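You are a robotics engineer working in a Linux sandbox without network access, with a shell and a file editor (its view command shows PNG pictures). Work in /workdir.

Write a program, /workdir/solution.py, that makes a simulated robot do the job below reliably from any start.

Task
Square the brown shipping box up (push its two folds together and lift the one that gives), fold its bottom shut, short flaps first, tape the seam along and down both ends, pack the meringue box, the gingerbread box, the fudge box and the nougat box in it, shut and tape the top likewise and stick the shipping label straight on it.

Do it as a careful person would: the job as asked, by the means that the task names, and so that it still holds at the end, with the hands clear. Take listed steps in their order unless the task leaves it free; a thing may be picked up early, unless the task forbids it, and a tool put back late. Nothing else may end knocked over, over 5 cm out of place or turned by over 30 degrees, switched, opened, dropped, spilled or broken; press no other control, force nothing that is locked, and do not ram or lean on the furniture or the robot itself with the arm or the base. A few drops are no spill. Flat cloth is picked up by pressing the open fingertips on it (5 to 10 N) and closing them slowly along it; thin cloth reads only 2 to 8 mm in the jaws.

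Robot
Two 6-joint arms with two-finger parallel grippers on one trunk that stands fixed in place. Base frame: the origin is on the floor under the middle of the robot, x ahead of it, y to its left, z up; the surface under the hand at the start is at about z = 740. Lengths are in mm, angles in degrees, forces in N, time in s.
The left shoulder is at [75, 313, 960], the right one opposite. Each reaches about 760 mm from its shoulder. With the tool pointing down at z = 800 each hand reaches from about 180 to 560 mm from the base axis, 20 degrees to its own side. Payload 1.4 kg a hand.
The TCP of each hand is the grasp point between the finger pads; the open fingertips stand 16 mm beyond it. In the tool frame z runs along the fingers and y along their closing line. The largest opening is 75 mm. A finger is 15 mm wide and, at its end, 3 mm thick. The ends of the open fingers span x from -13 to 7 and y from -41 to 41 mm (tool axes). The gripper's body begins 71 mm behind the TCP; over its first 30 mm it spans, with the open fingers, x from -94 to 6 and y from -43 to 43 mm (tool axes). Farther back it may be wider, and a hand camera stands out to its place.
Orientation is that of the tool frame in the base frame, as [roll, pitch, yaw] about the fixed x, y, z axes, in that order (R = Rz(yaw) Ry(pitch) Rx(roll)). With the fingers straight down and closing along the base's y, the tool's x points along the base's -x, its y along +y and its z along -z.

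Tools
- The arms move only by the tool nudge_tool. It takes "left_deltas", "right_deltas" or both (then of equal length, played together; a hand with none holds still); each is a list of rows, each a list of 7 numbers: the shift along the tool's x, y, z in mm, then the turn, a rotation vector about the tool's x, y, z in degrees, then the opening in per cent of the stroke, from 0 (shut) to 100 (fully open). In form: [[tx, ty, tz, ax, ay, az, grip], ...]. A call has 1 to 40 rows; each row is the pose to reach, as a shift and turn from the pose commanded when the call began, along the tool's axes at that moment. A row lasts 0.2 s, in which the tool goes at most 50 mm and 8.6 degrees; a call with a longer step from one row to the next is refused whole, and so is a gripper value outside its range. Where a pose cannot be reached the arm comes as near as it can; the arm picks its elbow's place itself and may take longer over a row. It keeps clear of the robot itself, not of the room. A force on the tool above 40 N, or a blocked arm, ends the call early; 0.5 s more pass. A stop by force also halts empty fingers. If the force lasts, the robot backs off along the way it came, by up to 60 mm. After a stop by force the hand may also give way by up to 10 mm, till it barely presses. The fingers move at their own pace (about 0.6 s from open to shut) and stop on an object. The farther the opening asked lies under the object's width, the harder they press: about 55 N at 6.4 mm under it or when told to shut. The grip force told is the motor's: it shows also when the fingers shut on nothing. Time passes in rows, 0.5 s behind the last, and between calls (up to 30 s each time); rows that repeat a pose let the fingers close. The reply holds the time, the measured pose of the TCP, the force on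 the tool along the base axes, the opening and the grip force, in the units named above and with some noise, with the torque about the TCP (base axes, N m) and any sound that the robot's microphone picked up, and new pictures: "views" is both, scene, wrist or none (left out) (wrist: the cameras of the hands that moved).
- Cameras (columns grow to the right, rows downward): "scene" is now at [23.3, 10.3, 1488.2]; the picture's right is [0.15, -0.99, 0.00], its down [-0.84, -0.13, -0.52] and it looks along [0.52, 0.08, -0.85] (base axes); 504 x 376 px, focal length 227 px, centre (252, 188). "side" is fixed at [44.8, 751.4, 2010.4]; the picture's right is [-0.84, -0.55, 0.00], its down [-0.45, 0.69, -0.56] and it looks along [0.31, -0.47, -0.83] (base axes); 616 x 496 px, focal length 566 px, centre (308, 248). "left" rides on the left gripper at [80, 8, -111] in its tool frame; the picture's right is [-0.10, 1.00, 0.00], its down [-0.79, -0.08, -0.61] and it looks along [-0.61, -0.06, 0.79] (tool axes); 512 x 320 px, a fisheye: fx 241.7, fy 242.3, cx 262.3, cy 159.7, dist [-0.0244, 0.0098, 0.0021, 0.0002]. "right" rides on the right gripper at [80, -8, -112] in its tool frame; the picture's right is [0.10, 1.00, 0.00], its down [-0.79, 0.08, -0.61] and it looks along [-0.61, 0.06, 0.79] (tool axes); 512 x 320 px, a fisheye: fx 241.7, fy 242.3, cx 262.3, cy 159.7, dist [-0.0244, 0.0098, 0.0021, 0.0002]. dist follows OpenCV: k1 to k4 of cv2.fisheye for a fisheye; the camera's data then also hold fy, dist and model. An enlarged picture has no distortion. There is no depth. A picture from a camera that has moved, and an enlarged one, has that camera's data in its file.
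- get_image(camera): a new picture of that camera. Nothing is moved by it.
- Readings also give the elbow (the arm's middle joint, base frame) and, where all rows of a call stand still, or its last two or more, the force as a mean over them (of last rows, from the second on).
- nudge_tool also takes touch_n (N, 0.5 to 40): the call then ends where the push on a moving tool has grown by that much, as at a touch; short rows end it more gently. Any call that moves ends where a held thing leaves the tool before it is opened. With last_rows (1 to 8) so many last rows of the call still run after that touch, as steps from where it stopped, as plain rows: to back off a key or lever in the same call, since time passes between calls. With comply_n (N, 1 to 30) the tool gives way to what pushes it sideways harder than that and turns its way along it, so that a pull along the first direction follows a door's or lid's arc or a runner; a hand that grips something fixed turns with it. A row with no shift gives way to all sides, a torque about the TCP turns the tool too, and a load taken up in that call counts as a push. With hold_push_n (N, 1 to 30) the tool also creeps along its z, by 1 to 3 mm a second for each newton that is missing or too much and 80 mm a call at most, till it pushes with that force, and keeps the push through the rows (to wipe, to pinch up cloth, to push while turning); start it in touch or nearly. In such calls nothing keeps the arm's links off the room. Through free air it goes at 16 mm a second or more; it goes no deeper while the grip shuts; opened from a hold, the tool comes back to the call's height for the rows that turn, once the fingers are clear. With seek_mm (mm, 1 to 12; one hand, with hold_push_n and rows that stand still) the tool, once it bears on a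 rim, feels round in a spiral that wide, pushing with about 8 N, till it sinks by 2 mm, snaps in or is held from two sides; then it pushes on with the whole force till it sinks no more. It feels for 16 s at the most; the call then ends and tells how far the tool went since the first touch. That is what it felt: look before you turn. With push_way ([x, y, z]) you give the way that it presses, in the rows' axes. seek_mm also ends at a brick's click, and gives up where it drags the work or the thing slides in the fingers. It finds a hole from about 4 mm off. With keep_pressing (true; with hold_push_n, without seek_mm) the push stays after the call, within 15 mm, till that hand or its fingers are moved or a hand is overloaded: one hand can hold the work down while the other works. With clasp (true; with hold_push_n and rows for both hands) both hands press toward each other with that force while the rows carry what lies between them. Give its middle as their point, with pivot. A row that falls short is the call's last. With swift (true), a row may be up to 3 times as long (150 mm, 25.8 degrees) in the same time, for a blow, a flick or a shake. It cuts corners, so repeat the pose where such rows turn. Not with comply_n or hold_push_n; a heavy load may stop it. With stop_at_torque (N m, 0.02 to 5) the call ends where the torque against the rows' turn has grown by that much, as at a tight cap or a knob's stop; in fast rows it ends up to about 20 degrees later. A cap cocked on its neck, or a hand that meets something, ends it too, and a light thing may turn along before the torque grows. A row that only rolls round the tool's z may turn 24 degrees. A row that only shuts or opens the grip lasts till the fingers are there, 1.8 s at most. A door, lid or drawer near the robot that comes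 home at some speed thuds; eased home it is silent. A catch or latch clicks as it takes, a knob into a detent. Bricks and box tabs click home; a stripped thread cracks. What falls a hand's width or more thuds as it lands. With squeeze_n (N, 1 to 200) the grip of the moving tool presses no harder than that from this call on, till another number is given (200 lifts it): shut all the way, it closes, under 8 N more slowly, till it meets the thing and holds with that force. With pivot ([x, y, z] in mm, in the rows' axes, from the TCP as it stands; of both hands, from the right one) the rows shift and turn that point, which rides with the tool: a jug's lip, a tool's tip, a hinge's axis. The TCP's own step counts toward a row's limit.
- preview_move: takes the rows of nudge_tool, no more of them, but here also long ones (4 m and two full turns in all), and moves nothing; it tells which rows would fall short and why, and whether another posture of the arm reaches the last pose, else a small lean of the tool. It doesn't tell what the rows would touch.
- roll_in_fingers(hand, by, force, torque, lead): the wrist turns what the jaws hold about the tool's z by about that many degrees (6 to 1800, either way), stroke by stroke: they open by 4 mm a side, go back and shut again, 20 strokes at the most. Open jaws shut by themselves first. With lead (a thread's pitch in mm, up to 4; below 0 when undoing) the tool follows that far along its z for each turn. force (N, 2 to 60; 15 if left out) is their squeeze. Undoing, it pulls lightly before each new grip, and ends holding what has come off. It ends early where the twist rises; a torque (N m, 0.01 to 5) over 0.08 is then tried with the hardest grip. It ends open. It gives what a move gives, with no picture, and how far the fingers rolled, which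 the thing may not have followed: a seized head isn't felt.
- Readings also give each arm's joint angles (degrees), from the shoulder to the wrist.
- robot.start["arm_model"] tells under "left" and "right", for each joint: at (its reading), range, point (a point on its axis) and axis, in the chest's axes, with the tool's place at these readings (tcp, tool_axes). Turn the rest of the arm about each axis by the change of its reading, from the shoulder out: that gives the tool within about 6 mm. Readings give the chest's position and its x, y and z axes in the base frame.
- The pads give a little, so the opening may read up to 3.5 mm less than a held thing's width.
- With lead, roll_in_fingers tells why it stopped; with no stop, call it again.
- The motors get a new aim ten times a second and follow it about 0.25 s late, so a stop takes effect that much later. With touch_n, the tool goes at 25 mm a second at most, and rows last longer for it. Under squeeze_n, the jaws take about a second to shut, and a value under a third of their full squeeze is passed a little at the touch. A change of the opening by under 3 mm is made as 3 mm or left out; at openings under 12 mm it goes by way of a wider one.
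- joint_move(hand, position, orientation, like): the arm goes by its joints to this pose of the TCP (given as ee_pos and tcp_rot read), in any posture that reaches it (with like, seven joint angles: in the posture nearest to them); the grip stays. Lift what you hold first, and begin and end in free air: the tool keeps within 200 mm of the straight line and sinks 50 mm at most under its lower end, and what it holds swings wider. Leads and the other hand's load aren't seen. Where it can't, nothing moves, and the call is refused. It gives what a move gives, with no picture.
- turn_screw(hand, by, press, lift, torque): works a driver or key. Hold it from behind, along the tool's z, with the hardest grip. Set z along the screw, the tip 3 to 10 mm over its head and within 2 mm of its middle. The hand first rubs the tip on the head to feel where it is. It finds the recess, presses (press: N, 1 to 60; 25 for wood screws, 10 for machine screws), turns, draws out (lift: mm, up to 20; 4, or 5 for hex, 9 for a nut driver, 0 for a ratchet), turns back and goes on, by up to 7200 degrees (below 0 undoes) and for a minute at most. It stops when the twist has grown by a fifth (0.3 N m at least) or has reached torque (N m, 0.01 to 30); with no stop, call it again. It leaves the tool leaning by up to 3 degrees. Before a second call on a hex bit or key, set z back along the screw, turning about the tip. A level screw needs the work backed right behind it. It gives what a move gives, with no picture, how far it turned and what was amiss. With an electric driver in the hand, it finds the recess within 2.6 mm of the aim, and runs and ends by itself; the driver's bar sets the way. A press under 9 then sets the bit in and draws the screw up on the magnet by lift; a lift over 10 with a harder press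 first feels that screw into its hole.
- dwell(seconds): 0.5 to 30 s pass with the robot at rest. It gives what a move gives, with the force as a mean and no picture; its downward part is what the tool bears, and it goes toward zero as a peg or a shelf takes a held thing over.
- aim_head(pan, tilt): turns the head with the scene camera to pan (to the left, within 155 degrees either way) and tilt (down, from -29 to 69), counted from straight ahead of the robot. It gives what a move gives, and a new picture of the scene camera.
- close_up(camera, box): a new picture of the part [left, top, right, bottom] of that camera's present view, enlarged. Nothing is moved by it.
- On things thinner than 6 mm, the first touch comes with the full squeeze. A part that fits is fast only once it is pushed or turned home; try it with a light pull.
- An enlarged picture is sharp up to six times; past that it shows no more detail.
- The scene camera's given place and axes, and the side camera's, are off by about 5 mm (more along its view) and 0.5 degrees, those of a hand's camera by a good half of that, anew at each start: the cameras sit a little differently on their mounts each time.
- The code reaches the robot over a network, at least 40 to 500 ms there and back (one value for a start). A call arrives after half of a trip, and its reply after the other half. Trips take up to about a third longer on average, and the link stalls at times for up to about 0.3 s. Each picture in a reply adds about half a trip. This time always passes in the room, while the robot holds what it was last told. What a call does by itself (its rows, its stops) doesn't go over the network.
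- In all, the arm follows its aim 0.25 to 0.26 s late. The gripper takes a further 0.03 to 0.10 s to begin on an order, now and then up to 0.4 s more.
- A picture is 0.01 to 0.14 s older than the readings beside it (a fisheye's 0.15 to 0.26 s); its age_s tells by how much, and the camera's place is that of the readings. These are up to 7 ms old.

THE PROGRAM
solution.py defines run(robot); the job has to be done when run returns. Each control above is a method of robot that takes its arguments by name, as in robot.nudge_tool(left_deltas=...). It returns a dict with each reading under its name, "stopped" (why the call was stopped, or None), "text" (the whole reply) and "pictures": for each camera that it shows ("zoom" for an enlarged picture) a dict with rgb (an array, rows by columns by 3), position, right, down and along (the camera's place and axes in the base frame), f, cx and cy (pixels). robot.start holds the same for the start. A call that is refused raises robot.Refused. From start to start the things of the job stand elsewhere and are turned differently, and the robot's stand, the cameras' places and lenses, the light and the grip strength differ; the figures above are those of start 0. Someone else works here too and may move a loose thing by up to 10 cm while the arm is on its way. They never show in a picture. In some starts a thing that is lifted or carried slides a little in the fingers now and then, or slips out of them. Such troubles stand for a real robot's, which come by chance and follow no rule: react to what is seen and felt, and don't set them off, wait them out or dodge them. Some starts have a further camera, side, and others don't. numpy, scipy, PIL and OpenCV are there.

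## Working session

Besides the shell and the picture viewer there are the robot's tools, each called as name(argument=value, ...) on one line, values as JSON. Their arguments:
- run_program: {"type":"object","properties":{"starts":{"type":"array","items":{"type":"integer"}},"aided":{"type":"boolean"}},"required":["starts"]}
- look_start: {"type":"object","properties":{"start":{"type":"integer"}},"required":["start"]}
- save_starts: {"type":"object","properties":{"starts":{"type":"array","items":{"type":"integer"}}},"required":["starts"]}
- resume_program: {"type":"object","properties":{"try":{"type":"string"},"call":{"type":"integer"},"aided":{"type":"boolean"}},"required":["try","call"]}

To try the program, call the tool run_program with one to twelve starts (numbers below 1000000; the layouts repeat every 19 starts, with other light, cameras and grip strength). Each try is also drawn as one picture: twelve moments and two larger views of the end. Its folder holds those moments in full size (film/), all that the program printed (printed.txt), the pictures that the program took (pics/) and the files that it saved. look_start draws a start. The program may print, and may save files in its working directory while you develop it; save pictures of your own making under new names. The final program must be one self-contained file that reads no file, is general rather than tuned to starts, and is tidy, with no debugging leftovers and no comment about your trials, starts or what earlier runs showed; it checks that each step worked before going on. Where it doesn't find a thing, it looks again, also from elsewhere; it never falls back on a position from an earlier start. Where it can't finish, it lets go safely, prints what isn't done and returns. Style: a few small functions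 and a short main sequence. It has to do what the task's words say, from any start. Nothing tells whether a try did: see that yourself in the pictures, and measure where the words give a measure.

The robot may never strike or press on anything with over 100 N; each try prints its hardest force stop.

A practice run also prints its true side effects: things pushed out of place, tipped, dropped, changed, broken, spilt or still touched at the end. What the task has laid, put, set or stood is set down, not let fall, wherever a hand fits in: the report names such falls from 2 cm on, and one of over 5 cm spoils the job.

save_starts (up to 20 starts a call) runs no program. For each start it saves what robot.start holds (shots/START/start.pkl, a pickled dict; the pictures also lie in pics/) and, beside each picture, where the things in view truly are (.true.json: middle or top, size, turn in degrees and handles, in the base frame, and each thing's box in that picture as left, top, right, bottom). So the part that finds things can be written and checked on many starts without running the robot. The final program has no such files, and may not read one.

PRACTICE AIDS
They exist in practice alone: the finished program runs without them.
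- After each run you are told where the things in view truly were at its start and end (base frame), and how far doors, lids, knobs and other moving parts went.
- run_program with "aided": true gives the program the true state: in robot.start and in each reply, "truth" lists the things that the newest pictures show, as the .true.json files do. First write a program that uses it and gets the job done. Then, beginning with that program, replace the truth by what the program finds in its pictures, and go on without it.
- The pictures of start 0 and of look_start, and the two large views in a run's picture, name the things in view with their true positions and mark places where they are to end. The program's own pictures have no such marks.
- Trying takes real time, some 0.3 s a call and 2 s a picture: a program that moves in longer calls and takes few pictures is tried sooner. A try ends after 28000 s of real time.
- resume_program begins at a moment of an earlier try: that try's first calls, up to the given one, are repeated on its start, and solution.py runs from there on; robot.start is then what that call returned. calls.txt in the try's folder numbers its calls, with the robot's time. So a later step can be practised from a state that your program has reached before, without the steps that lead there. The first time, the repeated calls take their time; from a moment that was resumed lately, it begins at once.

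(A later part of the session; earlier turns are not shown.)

```bash
cd /workdir; wc -l src/*.py
```

```text
   94 src/a_geom.py
  118 src/b_vision.py
  563 src/c_robot.py
  124 src/d_a_things.py
  153 src/d_b_box.py
  201 src/e_square.py
   55 src/f_clasp.py
  181 src/g_flaps.py
  100 src/h_gun.py
  160 src/i_tape.py
   93 src/j_pack.py
   89 src/k_label.py
   57 src/m_main.py
 1988 total
```

```bash
cd /workdir; cat src/a_geom.py src/c_robot.py
```

```text
"""Square up, tape, pack, close and label a shipping box with two soft arms."""
from collections import namedtuple

import cv2
import numpy as np
from scipy.optimize import least_squares
from scipy.spatial.transform import Rotation

TABLE = 740.0
HANDS = ("left", "right")
X, Y, Z = np.eye(3)
CORNERS = np.array([(x, y, z) for x in (-1, 1) for y in (-1, 1) for z in (-1, 1)])


# ---------------------------------------------------------------- geometry

def unit(v):
    return np.asarray(v, float) / np.linalg.norm(v, axis=-1, keepdims=True)


def frame(origin=(0, 0, 0), axes=np.eye(3)):
    T = np.eye(4)
    T[:3, :3], T[:3, 3] = axes, origin
    return T


def shift(x=0.0, y=0.0, z=0.0):
    return frame((x, y, z))


def turn(axis, degrees, about=(0, 0, 0)):
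    R = cv2.Rodrigues(np.radians(np.asarray(axis, float) * degrees))[0]
    return frame(about - R @ about, R)


def aim(origin, z, x):
    """The frame with this z axis and its x axis as near to x as can be."""
    z = unit(z)
    x = unit(x - z * (z @ x))
    return frame(origin, np.c_[x, np.cross(z, x), z])


def at(T, points):
    return np.asarray(points, float) @ T[:3, :3].T + T[:3, 3]


def inv(T):
    return np.linalg.inv(T)


def rotvec(R):
    return Rotation.from_matrix(R[:3, :3]).as_rotvec(degrees=True)


def apart(A, B):
    """Distance and angle between two frames."""
    return np.linalg.norm(A[:3, 3] - B[:3, 3]), np.linalg.norm(rotvec(inv(A) @ B))


def between(A, B, t):
    T = A @ turn(rotvec(inv(A) @ B), t)
    T[:3, 3] = A[:3, 3] + (B[:3, 3] - A[:3, 3]) * t
    return T


def heading(v):
    return np.degrees(np.arctan2(v[1], v[0]))


def level(degrees):
    return turn(Z, degrees)[:3, 0]


def wrap(degrees, period=360):
    return (degrees + period / 2) % period - period / 2


def sin(degrees):
    return np.sin(np.radians(degrees))


def cos(degrees):
    return np.cos(np.radians(degrees))


def block(T, low, high):
    """A cuboid as (frame at its middle, half sizes), from its corners in the frame T."""
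    low, high = np.array(low, float), np.array(high, float)
    return T @ frame((low + high) / 2), np.abs(high - low) / 2


def placed(T, blocks):
    return [(T @ B, half) for B, half in blocks]


# ---------------------------------------------------------------- the arms

JOINTS = [0, 1, 3, 4, 5, 6]                           # the readings that belong to real joints
STIFFNESS = np.radians([80, 80, 80, 12, 12, 12]) * 1000  # N mm per degree
FRICTION = np.array([0.3, 0.9, 0.9, 0.9, 0.9, 0.7])   # degrees by which a joint trails its command
HOME = np.array([0.0, 0, 90, 0, 90, 0])               # upper arm upright, hand straight ahead
PARKED = np.array([-42.0, 0, 95, 75, 90, 0])
CARRYING = np.array([-35.0, 0, 85, 10, 60, 0])        # parked with the gun
SHOWN = np.array([[26, 54, 48, 79, 90, 35], [-17, 40, 66, 75, 38, -102], [-27, 36, 70, 67, 42, 16],
                  [-39, 6, 125, 54, 45, 1], [1, 1, 103, 76, 90, 44], [8, -23, 131, 43, 36, -66],
                  [6, -43, 159, 13, 36, -87], [44, -10, 153, -38, 56, -68], [24, 21, 115, -27, 39, -56],
                  [20, 30, 90, 35, 50, -30]], float)   # postures in which the head sees both fingertips
TIP = 16.0                                            # a hand's frame lies this far beyond the TCP
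FREE = np.zeros(3)
OTHER, WAYS = {"left": "right", "right": "left"}, {"left": 1, "right": -1}
ROOM = [block(np.eye(4), (100, -900, 0), (1000, 900, TABLE + 75)),   # what lies on the table, and the easel behind
        block(shift(630, 0, TABLE) @ turn(Y, 30), (0, -450, 0), (300, 450, 300))]
TRUNK = [block(np.eye(4), (-100, -425, 0), (152, 425, 853)), block(np.eye(4), (-40, -35, 0), (30, 35, 1600)),
         block(np.eye(4), (-100, -130, 1380), (140, 130, 1600)),
         *(block(shift(y=y), (0, -32, 0), (106, 32, 1000)) for y in (-300, 300))]
BULK = np.array([(-44, 0, -176, 41), (90, 0, -139, 26), *((x, way * y, z, r) for way in (1, -1) for x, y, z, r in (
    (-77, 40, -77, 36), (-7, 45, -68, 32), (-6, 32, -19, 29)))])   # the balls of a hand that the robot keeps off its trunk


class Miss(Exception):
    """A step didn't work."""


def check(condition, trouble):
    if not condition:
        raise Miss(trouble)


def hand(tip, toward=0, pitch=90, roll=0, lean=0):
    """A hand frame whose fingers point along this heading and so far down, leaning to the right.

    Unrolled, the camera is below the hand; a roll of 90 takes it to the left.
    """
    return frame(tip) @ turn(Z, toward) @ turn(X, lean) @ turn(Y, 90 + pitch) @ turn(Z, roll)


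def hand_blocks(T, opening=75):
    """The room that a hand takes up."""
    side = opening / 2
    return [block(T, low, high) for low, high in (
        ((-30, -side - 8, -35), (6, side + 8, 0)), ((-65, -side - 18, -60), (6, side + 18, -35)),
        ((-100, -side - 42, -125), (8, side + 42, -60)), ((-80, -36, -250), (0, 36, -125)),
        ((0, -25, -160), (112, 25, -105)))]


def hand_balls(opening):
    """Balls (x, y, z, radius) that cover a hand."""
    finger = np.array([(0, 1, -4, 5), (-6, 3, -20, 9), (0, 5, -38, 7), (-31, 5, -39, 8), (-45, 8, -55, 10),
                       (-4, 12, -72, 11), (-85, 10, -82, 14)]) + (0, opening / 2, 0, 0)
    side = np.vstack([finger, (-80, 30, -105, 18), (-45, 30, -105, 18), (-10, 30, -105, 18)])
    return np.vstack([side, side * (1, -1, 1, 1), (-45, 0, -140, 40), (25, 0, -150, 10), (50, 0, -145, 10),
                      (88, 0, -130, 26)])


def carried(T, balls):
    return np.c_[at(T, balls[:, :3]), balls[:, 3]]


def clearance(balls, blocks):
    """The least gap between balls and blocks; below 0 where they overlap."""
    gaps = [np.inf]
    for T, half in blocks:
        d = np.abs((balls[:, :3] - T[:3, 3]) @ T[:3, :3]) - half
        gaps.append((np.linalg.norm(np.maximum(d, 0), axis=1) + np.minimum(d.max(1), 0) - balls[:, 3]).min())
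    return min(gaps)


def spacing(balls, others):
    """The least gap between two sets of balls."""
    return (np.linalg.norm(balls[:, None, :3] - others[:, :3], axis=2) - balls[:, 3:] - others[:, 3]).min()


def easiest(options, trouble):
    """The earliest of the options that gives about as little trouble as any."""
    best = (np.inf, None)
    for i, option in enumerate(options):
        if best[0] > 8 * i / len(options):
            best = min(best, (trouble(option) + 8 * i / len(options), i))
    log("easiest", best[1], [o for o in options[best[1]] if np.ndim(o) == 0] if isinstance(options[0], tuple) else options[best[1]] if np.ndim(options[0]) == 0 else "", round(best[0], 1))
    return options[best[1]]


class Arm:
    """One arm: its geometry, how far it truly is from its readings, and what it was last told."""

    def __init__(self, start, side):
        model, chest = start["arm_model"][side], np.array(start["chest position"])
        self.zero, self.limits = np.array(model["at"])[JOINTS], (np.array(model["range"])[JOINTS] + (1, -1)).T
        self.limits[0, 2] = 16                        # the elbow is never told to go quite straight
        self.pivots, self.axes = np.array(model["point"])[JOINTS] + chest, unit(np.array(model["axis"])[JOINTS])
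        self.tool = aim(model["tcp"] + chest, *np.array(model["tool_axes"])[[2, 0]])
        self.home = self.chain(HOME)
        self.error = np.zeros(9)                      # joint offsets and a shift of the shoulder
        self.read = self.goal = self.told = np.array(start[side + "_joint angles"])[JOINTS]
        self.lead, self.bias = np.zeros(6), np.zeros(6)
        self.push, self.trim, self.grip = np.zeros(3), np.zeros(3), 100.0
        self.camera = moved(inv(self.chain(self.read)[0]), start["pictures"][side])
        self.borne, self.middle, self.margin, self.adrift = 0, FREE, 13, False
        self.hold()

    def hold(self, name=None, grasp=np.eye(4), balls=(), weight=0, middle=FREE, point=FREE):
        """Note what the hand holds, and in which grasp.

        In the thing's frame, balls cover it, its weight acts at middle, and it pushes at point.
        """
        self.thing, self.grasp, self.held = name, grasp, carried(inv(grasp), np.reshape(balls, (-1, 4)))
        self.weight, self.point = weight, at(inv(grasp), point)
        if weight:
            self.middle = at(inv(grasp), middle)

    def chain(self, q):
        """The TCP's frame, the joints' places and their axes, as the robot reckons them."""
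        T, pivots, axes = np.eye(4), [], []
        for pivot, axis, angle in zip(self.pivots, self.axes, q - self.zero):
            pivots.append(at(T, pivot))
            axes.append(T[:3, :3] @ axis)
            T = T @ turn(axis, angle, pivot)
        return T @ self.tool, np.array(pivots), np.array(axes)

    def pose(self, q):
        """Where the hand truly is at these readings."""
        return frame(self.error[6:]) @ self.chain(q + self.error[:6])[0] @ shift(z=TIP)

    def jacobian(self, q, point):
        """How far a point of the hand moves for a degree of each joint."""
        T, pivots, axes = self.chain(q + self.error[:6])
        return np.radians(np.cross(axes, at(T, TIP * Z + point) - pivots)).T

    def solve(self, T):
        """The readings that put the hand at T, and by how much T lies beyond the arm's length."""
        home, (base, shoulder, elbow, pitch, yaw, roll), axes = self.home
        motion, hand_way = frame(-self.error[6:]) @ T @ inv(home @ shift(z=TIP)), axes[0, 2]
        wrist = at(motion, (yaw[0], roll[1], roll[2])) - base
        down, left, spin = Rotation.from_matrix((turn(Z, -heading(wrist)) @ motion)[:3, :3]).as_euler("YZX", True)
        upper, fore, span = (complex(v[0], v[2]) for v in (
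            elbow - shoulder, pitch - elbow, (np.hypot(*wrist[:2]), 0, wrist[2]) + base - shoulder
            - (yaw - pitch)[0] * np.array([cos(down), 0, -sin(down)])))
        bend = np.arccos(np.clip((abs(span) ** 2 - abs(upper) ** 2 - abs(fore) ** 2) / abs(2 * upper * fore), -1, 1))
        first = np.angle((abs(upper) + abs(fore) * np.exp(-1j * bend)) * upper / span, True)
        second = np.degrees(bend) + np.angle(fore / upper, True)
        q = HOME + (hand_way * heading(wrist), first, second, down - first - second, -hand_way * left, hand_way * spin)
        return q - self.error[:6], max(abs(span) - abs(upper) - abs(fore) + 4, 0)

    def effort(self, A, B):
        """How long a move is, in millimetres or what takes as long in turns of the hand and the joints."""
        far, angle = apart(A, B)
        return max(far, 5 * angle, 6 * np.abs(self.solve(A)[0] - self.solve(B)[0]).max())

    def leeway(self, q):
        """How far the hand and what it holds stay from the trunk."""
        return clearance(carried(self.chain(q)[0] @ shift(z=TIP), np.vstack([BULK, self.held])), TRUNK)

    def strain(self, path):
        """How ill a list of poses suits the arm: 0 if all are easy, over 14 if one can't be reached."""
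        worst = 0
        for T in np.reshape(path, (-1, 4, 4)):
            q, beyond = self.solve(T)
            room = np.minimum(q - self.limits[0], self.limits[1] - q).min()
            worst = max(worst, beyond + max(13 - room, 0) + max(self.margin - self.leeway(q), 0))
        return worst

    def give(self, q):
        """How far the soft joints must be told beyond q to bear the load and push as wanted."""
        torques = self.push @ self.jacobian(q, self.point) + self.borne * self.jacobian(q, self.middle)[2]
        return np.degrees(torques) / STIFFNESS

    def firmer(self, most):
        """The push, up to most, that takes up the better part of what the tip lags behind its goal."""
        J = self.jacobian(self.goal, self.point)
        softness = J * np.degrees(1 / STIFFNESS) @ J.T + np.eye(3)
        push = self.push + 0.8 * np.linalg.solve(softness, at(self.pose(self.goal) - self.pose(self.read), self.point))
        return push * min(1, most / (np.linalg.norm(push) + 1e-9))

    def catch_up(self, force, most):
        """Trim the push, up to most, by what the tip lags behind its goal across the force; returns that lag."""
        J = self.jacobian(self.goal, self.point)
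        across = np.eye(3) - np.outer(force, force) / (force @ force + 1e-9)
        lag = across @ at(self.pose(self.goal) - self.pose(self.read), self.point)
        self.trim = across @ (self.trim + 0.7 * np.linalg.solve(J * np.degrees(1 / STIFFNESS) @ J.T + np.eye(3), lag))
        self.trim *= min(1, most / (np.linalg.norm(self.trim) + 1e-9))
        return np.linalg.norm(lag)

    def command(self, q):
        """The command that brings the arm to q, ahead of it by the joints' friction."""
        self.lead, self.goal = np.clip(self.lead + 6 * (q - self.goal), -FRICTION, FRICTION), q
        return np.clip(q + self.lead + self.bias + self.give(q), *self.limits)

    def balls(self, q, opening=None):
        T, pivots, _ = self.chain(q + self.error[:6])
        links = np.vstack([np.linspace(pivots[1:3], pivots[2:4], 7).reshape(-1, 3), pivots[4:]])
        own = carried(T @ shift(z=TIP), np.vstack([hand_balls(0.75 * self.grip if opening is None else opening), self.held]))
        return carried(frame(self.error[6:]), np.vstack([np.c_[links, np.full(len(links), 44)], own]))

    def blocks(self):
        pivots = self.chain(self.read + self.error[:6])[1] + self.error[6:]
        links = [block(aim(a, b - a, X + Y), (-42, -42, -35), (42, 42, np.linalg.norm(b - a) + 35))
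                 for a, b in zip(pivots[1:5], pivots[2:])]
        return links + hand_blocks(self.pose(self.read), 0.75 * self.grip)


class Rig:
    """The robot, moved by true poses of its fingertips."""

    def __init__(self, robot):
        self.robot, self.last = robot, robot.start
        self.arms = {side: Arm(robot.start, side) for side in HANDS}
        self.camera, self.camera_error = robot.start["pictures"]["scene"], np.eye(4)
        self.places, self.shapes, self.rooms = {}, {}, {}   # by name, a thing's frame, its shape and the blocks round it
        self.sounds, self.berths = "", list(BERTHS)
        self.lifting = self.taken = None                    # the grasp that lifted the gun, and the pose that took a sweet

    def remember(self, name, T, shape, room=None):
        self.places[name], self.shapes[name], self.rooms[name] = T, shape, placed(T, room or shape.solids)
        return T

    def around(self, *but):
        """The blocks round the things on the table."""
        return [b for name, blocks in self.rooms.items() if name not in but for b in blocks]

    def note(self, reply):
        self.last = reply
        self.sounds += "".join(line for line in reply["text"].splitlines() if "heard" in line)
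        for side, arm in self.arms.items():
            arm.read = np.array(reply[side + "_joint angles"])[JOINTS]
        return reply

    def pose(self, side):
        return self.arms[side].pose(self.arms[side].read)

    def goal(self, side):
        return self.arms[side].pose(self.arms[side].goal)

    def opening(self, side):
        return self.last[side + "_opening"]
< truncated lines 335-376 >
... for h in rows])
                for side in rows:
                    self.arms[side].margin += 4 * (self.arms[side].leeway(self.arms[side].read) < 30)
                    self.anchor(side)
                raise Miss(reply["stopped"] or "an arm can't get there")

    def move(self, paths, speed=150, push=None):
        """Take the hands through their lists of poses, straight from one to the next, at speed mm/s.

        push gives for a hand the force that its tip is to exert by the end of the first leg.
        """
        self.take_up()
        paths = {side: [self.goal(side), *np.reshape(path, (-1, 4, 4))] for side, path in paths.items()}
        commands = {side: [] for side in paths}
        for leg in zip(*(zip(path, path[1:]) for path in paths.values())):
            size = max(self.arms[side].effort(*ends) for side, ends in zip(paths, leg))
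            count = max(int(size / (0.2 * speed)) + 1, 4 if push else 1)
            for side, ends in zip(paths, leg):
                arm = self.arms[side]
                pushes = np.linspace(arm.push, (push or {}).get(side, arm.push), count + 1)
                for i in range(1, count + 1):
                    q, miss = arm.solve(between(*ends, i / count))
                    if miss > 2 or (q < arm.limits[0]).any() or (q > arm.limits[1]).any():
                        unreach(side, round(miss), q)
                    q = np.clip(q, *arm.limits)
                    arm.push = pushes[i]
                    commands[side].append(arm.command(q))
            push = None
        self.play(commands)

    def reach(self, poses, forces=None, most=6, within=3, speed=40):
        """Move to poses, pushing up to most newtons harder till the tips are within so many mm of them.

        forces gives for a hand the force with which it bears on the work: that way the work stops it.
        """
        forces = {side: np.array((forces or {}).get(side, FREE), float) for side in poses}
        for _ in range(4):
            self.move(poses, speed, {side: forces[side] + self.arms[side].trim for side in poses})
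            if max([self.arms[side].catch_up(forces[side], most) for side in poses]) < within:
                return True
        return False

    def touch(self, poses):
        """Lower the hands step by step till they stall on what lies at about these poses; returns how far above those."""
        heights, before = {}, dict.fromkeys(poses, np.inf)
        for z in range(-4, -35, -6):
            going = {side: T for side, T in poses.items() if side not in heights}
            self.move({side: [shift(z=z) @ T] * 2 for side, T in going.items()}, 30)
            for side, T in going.items():
                height = self.pose(side)[2, 3] - T[2, 3]
                if height > z + 7 and height > before[side] - 2:
                    heights[side] = height
                before[side] = height
            if len(heights) == len(poses):
                self.move({side: shift(z=heights[side]) @ T for side, T in poses.items()}, 30)
                log("touch", z, {side: round(float(h), 1) for side, h in heights.items()})
                return heights
        raise Miss("the fingers touch nothing")

    def bear(self, poses, forces):
        """Push on what lies at about these poses, and stay where that stops the hands; returns their shifts from the poses."""
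        self.move(poses, 30, {side: forces[side] * Z / 2 for side in poses})
        self.move({side: [T] * 2 for side, T in poses.items()}, 30, forces)
        shifts = {side: frame(self.pose(side)[:3, 3] - T[:3, 3]) for side, T in poses.items()}
        log("bear", {side: S[:3, 3] for side, S in shifts.items()})
        self.move({side: shifts[side] @ T for side, T in poses.items()}, 30)
        return shifts

    def press(self, side, force):
        """Stay, and push with this force."""
        self.arms[side].trim = FREE
        self.move({side: self.goal(side)}, push={side: force})

    def ease(self, paths, speed=60):
        """Move, and stop pushing."""
        for side in paths:
            self.arms[side].trim = FREE
        self.move(paths, speed, dict.fromkeys(paths, FREE))

    def trouble(self, side, poses, blocks, opening):
        """How ill these poses suit the arm, and how much too near to the blocks they take it."""
        arm = self.arms[side]
        gap = min(clearance(arm.balls(arm.solve(T)[0], opening), blocks) for T in poses)
        return arm.strain(poses) + max(12 - gap, 0)

    def swing(self, postures):
        """Take the arms to these joint angles, each joint at an even pace."""
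        count = int(max(np.abs(q - self.arms[side].goal).max() for side, q in postures.items()) / 6) + 1
        steps = {side: np.linspace(self.arms[side].goal, q, count + 1)[1:] for side, q in postures.items()}
        self.play({side: [self.arms[side].command(q) for q in steps[side]] for side in steps})

    def route(self, side, end):
        """Joint angles on the way to end that keep clear of the things, the other arm and the trunk."""
        arm, other = self.arms[side], self.arms[OTHER[side]]
        blocks, others = ROOM + self.around(), other.balls(other.goal)

        def gap(q):
            balls = arm.balls(q)
            return min(clearance(balls, blocks), spacing(balls, others) - 10, arm.leeway(q) + 5)

        def steps(vias):
            stops = [arm.goal, *vias, end]
            return np.vstack([np.linspace(a, b, int(np.abs(b - a).max() / 5) + 2)[1:] for a, b in zip(stops, stops[1:])])

        def cost(vias):
            path = steps(vias)
            gone = np.cumsum(np.abs(np.diff(path, axis=0, prepend=[arm.goal]))[:, :4].max(1))
            wanted = np.minimum(30, np.minimum(first + gone, last + gone[-1] - gone)) - 3
            return sum(max(want - gap(q), 0) for want, q in zip(wanted, path)), len(path)

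        first, last, random = gap(arm.goal), gap(end), np.random.default_rng(0)
        line, best = np.linspace(arm.goal, end, 6)[[1, 4]], ((np.inf, 0), None)
        for i in range(150):
            vias = line - 9 * i * np.array([0, 1, 0, -0.5, 0, 0]) if i < 5 else best[1] + random.normal(0, 7, (2, 6))
            vias = np.clip(vias, *arm.limits)
            best = min(best, (cost(vias), vias), key=lambda b: b[0][0] + b[0][1] / 4)
            if best[0][0] < 4:
                break
        if i > 5: log("route", side, i, best[0], first, last)
        return steps(best[1])

    def travel(self, targets):
        """Take each hand in turn through free air to a pose, or to joint angles."""
        self.take_up()
        for side, target in targets.items():
            arm = self.arms[side]
            if np.ndim(target) == 2 and arm.strain(target) > 13: unreach(side, "travel", *arm.solve(target))
            end = np.clip(arm.solve(target)[0] if np.ndim(target) == 2 else target, *arm.limits)
            arm.push = arm.trim = FREE
            self.play({side: [arm.command(q) for q in self.route(side, end)]})

    def parked(self, side):
        return CARRYING if self.arms[side].thing == GUN else PARKED

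    def busy(self, sides):
        return [side for side in sides if np.abs(self.arms[side].goal - self.parked(side)).max() > 3]

    def park(self, *sides):
        for side in self.busy(sides or HANDS):
            self.travel({side: self.parked(side)})
            if self.arms[side].adrift:
                self.anchor(side)

    def withdraw(self):
        """Stop pushing, let go of all that isn't carried, lift the hands clear and park them."""
        busy = self.busy(HANDS)
        for side in reversed(busy):
            arm = self.arms[side]
            if self.opening(side) < 8 and arm.thing != LABEL:
                arm.hold()
            arm.goal = arm.read
            self.ease({side: self.pose(side)})
        for side in sorted(busy, key=lambda side: self.arms[side].weight):
            arm, T = self.arms[side], self.pose(side)
            if not arm.thing:
                self.grip({side: min(self.opening(side) + 16, 75)})
            T = T @ shift(z=-50 * (T[2, 2] > -0.65 and not arm.thing))
            rises = np.linspace(np.clip(TABLE + 290 - T[2, 3], 40, 260), 0, 9)
            rise = next((z for z in rises if arm.strain(shift(z=z) @ T) < 10), 0)
            self.ease({side: [T, shift(z=rise) @ T]}, 90)
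            self.park(side)

    def settle(self, *sides):
        """In free air, correct the commands till the hands stand where they should."""
        for tries in range(4):
            commands = {}
            for side in sides:
                arm = self.arms[side]
                miss, far = arm.goal - arm.read, apart(self.pose(side), self.goal(side))[0]
                if far > 9 and tries > 1:
                    arm.bias = np.zeros(6)
                    raise Miss(f"something is in the way of the {side} hand")
                if far > 1.5 or np.abs(miss).max() > 0.7:
                    off = np.abs(miss) > 0.15
                    lead = np.where(off, FRICTION * np.sign(miss), arm.lead)
                    q = arm.told + off * (miss + 0.8 * (lead - arm.lead) * (lead * arm.lead <= 0))
                    arm.lead, arm.bias = lead, q - arm.goal - lead - arm.give(arm.goal)
                    commands[side] = [np.clip(q, *arm.limits)] * 2
            if not commands:
                return
            self.play(commands)

    def grip(self, openings, squeeze=200):
        """Open or shut the fingers to so many millimetres."""
        for side, opening in openings.items():
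            self.arms[side].grip = float(np.clip(opening / 0.75, 0, 100))
        self.play({side: [self.arms[side].told] * 4 for side in openings}, squeeze_n=squeeze)

    def rest(self, seconds=0.6):
        self.note(self.robot.dwell(seconds=seconds))

    def look(self, point, radius, side=None):
        """A close-up of what lies within radius of a point, from the head or from the hand on one side."""
        point, error, view = np.array(point, float), self.camera_error, moved(self.camera_error, self.camera)
        if side:
            arm, tcp = self.arms[side], self.pose(side) @ shift(z=-TIP)
            error, view = tcp @ inv(arm.chain(arm.read)[0]), moved(tcp, arm.camera)
        size, pixel = np.array(view["rgb"].shape[1::-1]), project(view, point)
        half = np.minimum(size / size[1] * radius * scale(view, point), size / 2).astype(int)
        if side:
            off = (pixel - size / 2) / view["f"]
            pixel = size / 2 + view["f"] * unit(off) * np.arctan(np.linalg.norm(off))
        middle = np.clip(pixel, half, size - half).astype(int)
        reply = self.robot.close_up(camera=side or "scene", box=np.r_[middle - half, middle + half].tolist())
        return moved(error, reply["pictures"]["zoom"])

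    def blocks(self):
        """The parts of the robot that may hide something from the head."""
        return [block(np.eye(4), (0, -420, 0), (168, 420, 835))] + [b for arm in self.arms.values() for b in arm.blocks()]


# ---------------------------------------------------------------- calibration

def finger_corners(side, opening):
    """The corners of the last 36 mm of a finger in the hand's frame: four at its tip, then four behind."""
    section = np.array([[5, 0, 0], [-6, 0, 0], [5, 2.5, 0], [-6, 2, 0],
                        [5.5, 0, -36], [-37, 0, -36], [5.5, 9.5, -36], [-37, 9, -36]])
    return (section + (0, opening / 2, 0)) * (1, side, 1)


def finger_match(picture, corners, reach):
    """How well a dark finger with these corners fits, for every shift of up to reach pixels."""
    pixels = project(picture, corners)
    low = np.floor(pixels.min(0)).astype(int) - 8
    size = np.ceil(pixels.max(0)).astype(int) + 8 - low
    shape, root = np.zeros(size[::-1] * 3, np.uint8), np.ones(size[::-1], np.uint8)
    cv2.fillConvexPoly(shape, cv2.convexHull((((pixels - low) * 3 + 1) * 16).astype(np.int32)), 255, shift=4)
    cv2.fillConvexPoly(root, cv2.convexHull((pixels[4:] - low).astype(np.int32)), 0)
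    shape = cv2.GaussianBlur(cv2.resize(shape, tuple(size), interpolation=cv2.INTER_AREA) / 255, (0, 0), 1)
    weight = np.clip(cv2.distanceTransform(root, cv2.DIST_L2, 3) / 8 - 0.5, 0, 1)
    outline = (-np.dstack(np.gradient(shape)) * weight[..., None]).astype(np.float32)
    slope = np.dstack(np.gradient(cv2.GaussianBlur(np.log(picture["rgb"].max(2) + np.float32(10)), (0, 0), 0.8)))
    slope /= np.linalg.norm(slope, axis=2, keepdims=True) + 0.1
    window = cv2.warpAffine(slope, np.c_[np.eye(2), reach - low], tuple(size + 2 * reach))
    return cv2.matchTemplate(window, outline, cv2.TM_CCORR) / np.linalg.norm(outline, axis=2).sum()


def find_fingertips(picture, T, opening, reach, slack):
    """The pixels of both fingertips, sought within reach mm of the pose T; None if they don't show."""
    reach, slack = (int(mm * scale(picture, T[:3, 3])) for mm in (reach, slack))
    fingers = [at(T, finger_corners(side, opening)) for side in (-1, 1)]
    fits = [finger_match(picture, corners, reach + slack) for corners in fingers]
    both = sum(cv2.dilate(fit, np.ones((2 * slack + 1,) * 2)) for fit in fits)[slack:-slack, slack:-slack]
    u, v = cv2.minMaxLoc(cv2.GaussianBlur(both, (0, 0), 2))[3]
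    peaks = [cv2.minMaxLoc(fit[v:v + 2 * slack + 1, u:u + 2 * slack + 1]) for fit in fits]
    if min(peak[1] for peak in peaks) < 0.33:
        return None
    return np.array([project(picture, corners[:4].mean(0)) + peak[3] + (u, v) - reach - slack
                     for corners, peak in zip(fingers, peaks)])


def fit_arm(arm, views):
    """Find an arm's errors from (readings, opening, picture) views of its fingertips; True if they agree."""
    def misses(error):
        arm.error, found = error, []
        for q, opening, picture, pixels in seen:
            tips = at(arm.pose(q), [finger_corners(side, opening)[:4].mean(0) for side in (-1, 1)])
            miss = (project(picture, tips) - pixels) / scale(picture, tips[0])
            found += [miss.mean(0), (miss[0] - miss[1]) / 0.6]
        return np.concatenate(found + [error / (1, 1.5, 1.5, 4, 3, 3, 20, 10, 8)])

    for reach, slack in ((38, 5), (12, 3), (4, 2)):
        seen = [(q, opening, picture, find_fingertips(picture, arm.pose(q), opening, reach, slack))
                for q, opening, picture in views]
        seen = [view for view in seen if view[3] is not None]
        fit = least_squares(misses, arm.error, loss="soft_l1")
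        arm.error = fit.x
    log("cal", len(seen), fit.fun[:-9].std(), fit.x)
    return len(seen) >= 6 and np.median(np.abs(fit.fun)) < 1.5


def calibrate(rig, side):
    """Show a hand to the head in several postures, and learn how far it is from its readings."""
    views = []
    rig.grip({side: 75})
    for q in SHOWN:
        rig.swing({side: q})
        rig.rest()
        views.append((rig.arms[side].read, rig.opening(side), rig.look(rig.pose(side)[:3, 3], 80)))
    rig.swing({side: PARKED})
    check(fit_arm(rig.arms[side], views), f"the {side} fingertips can't be made out")
```

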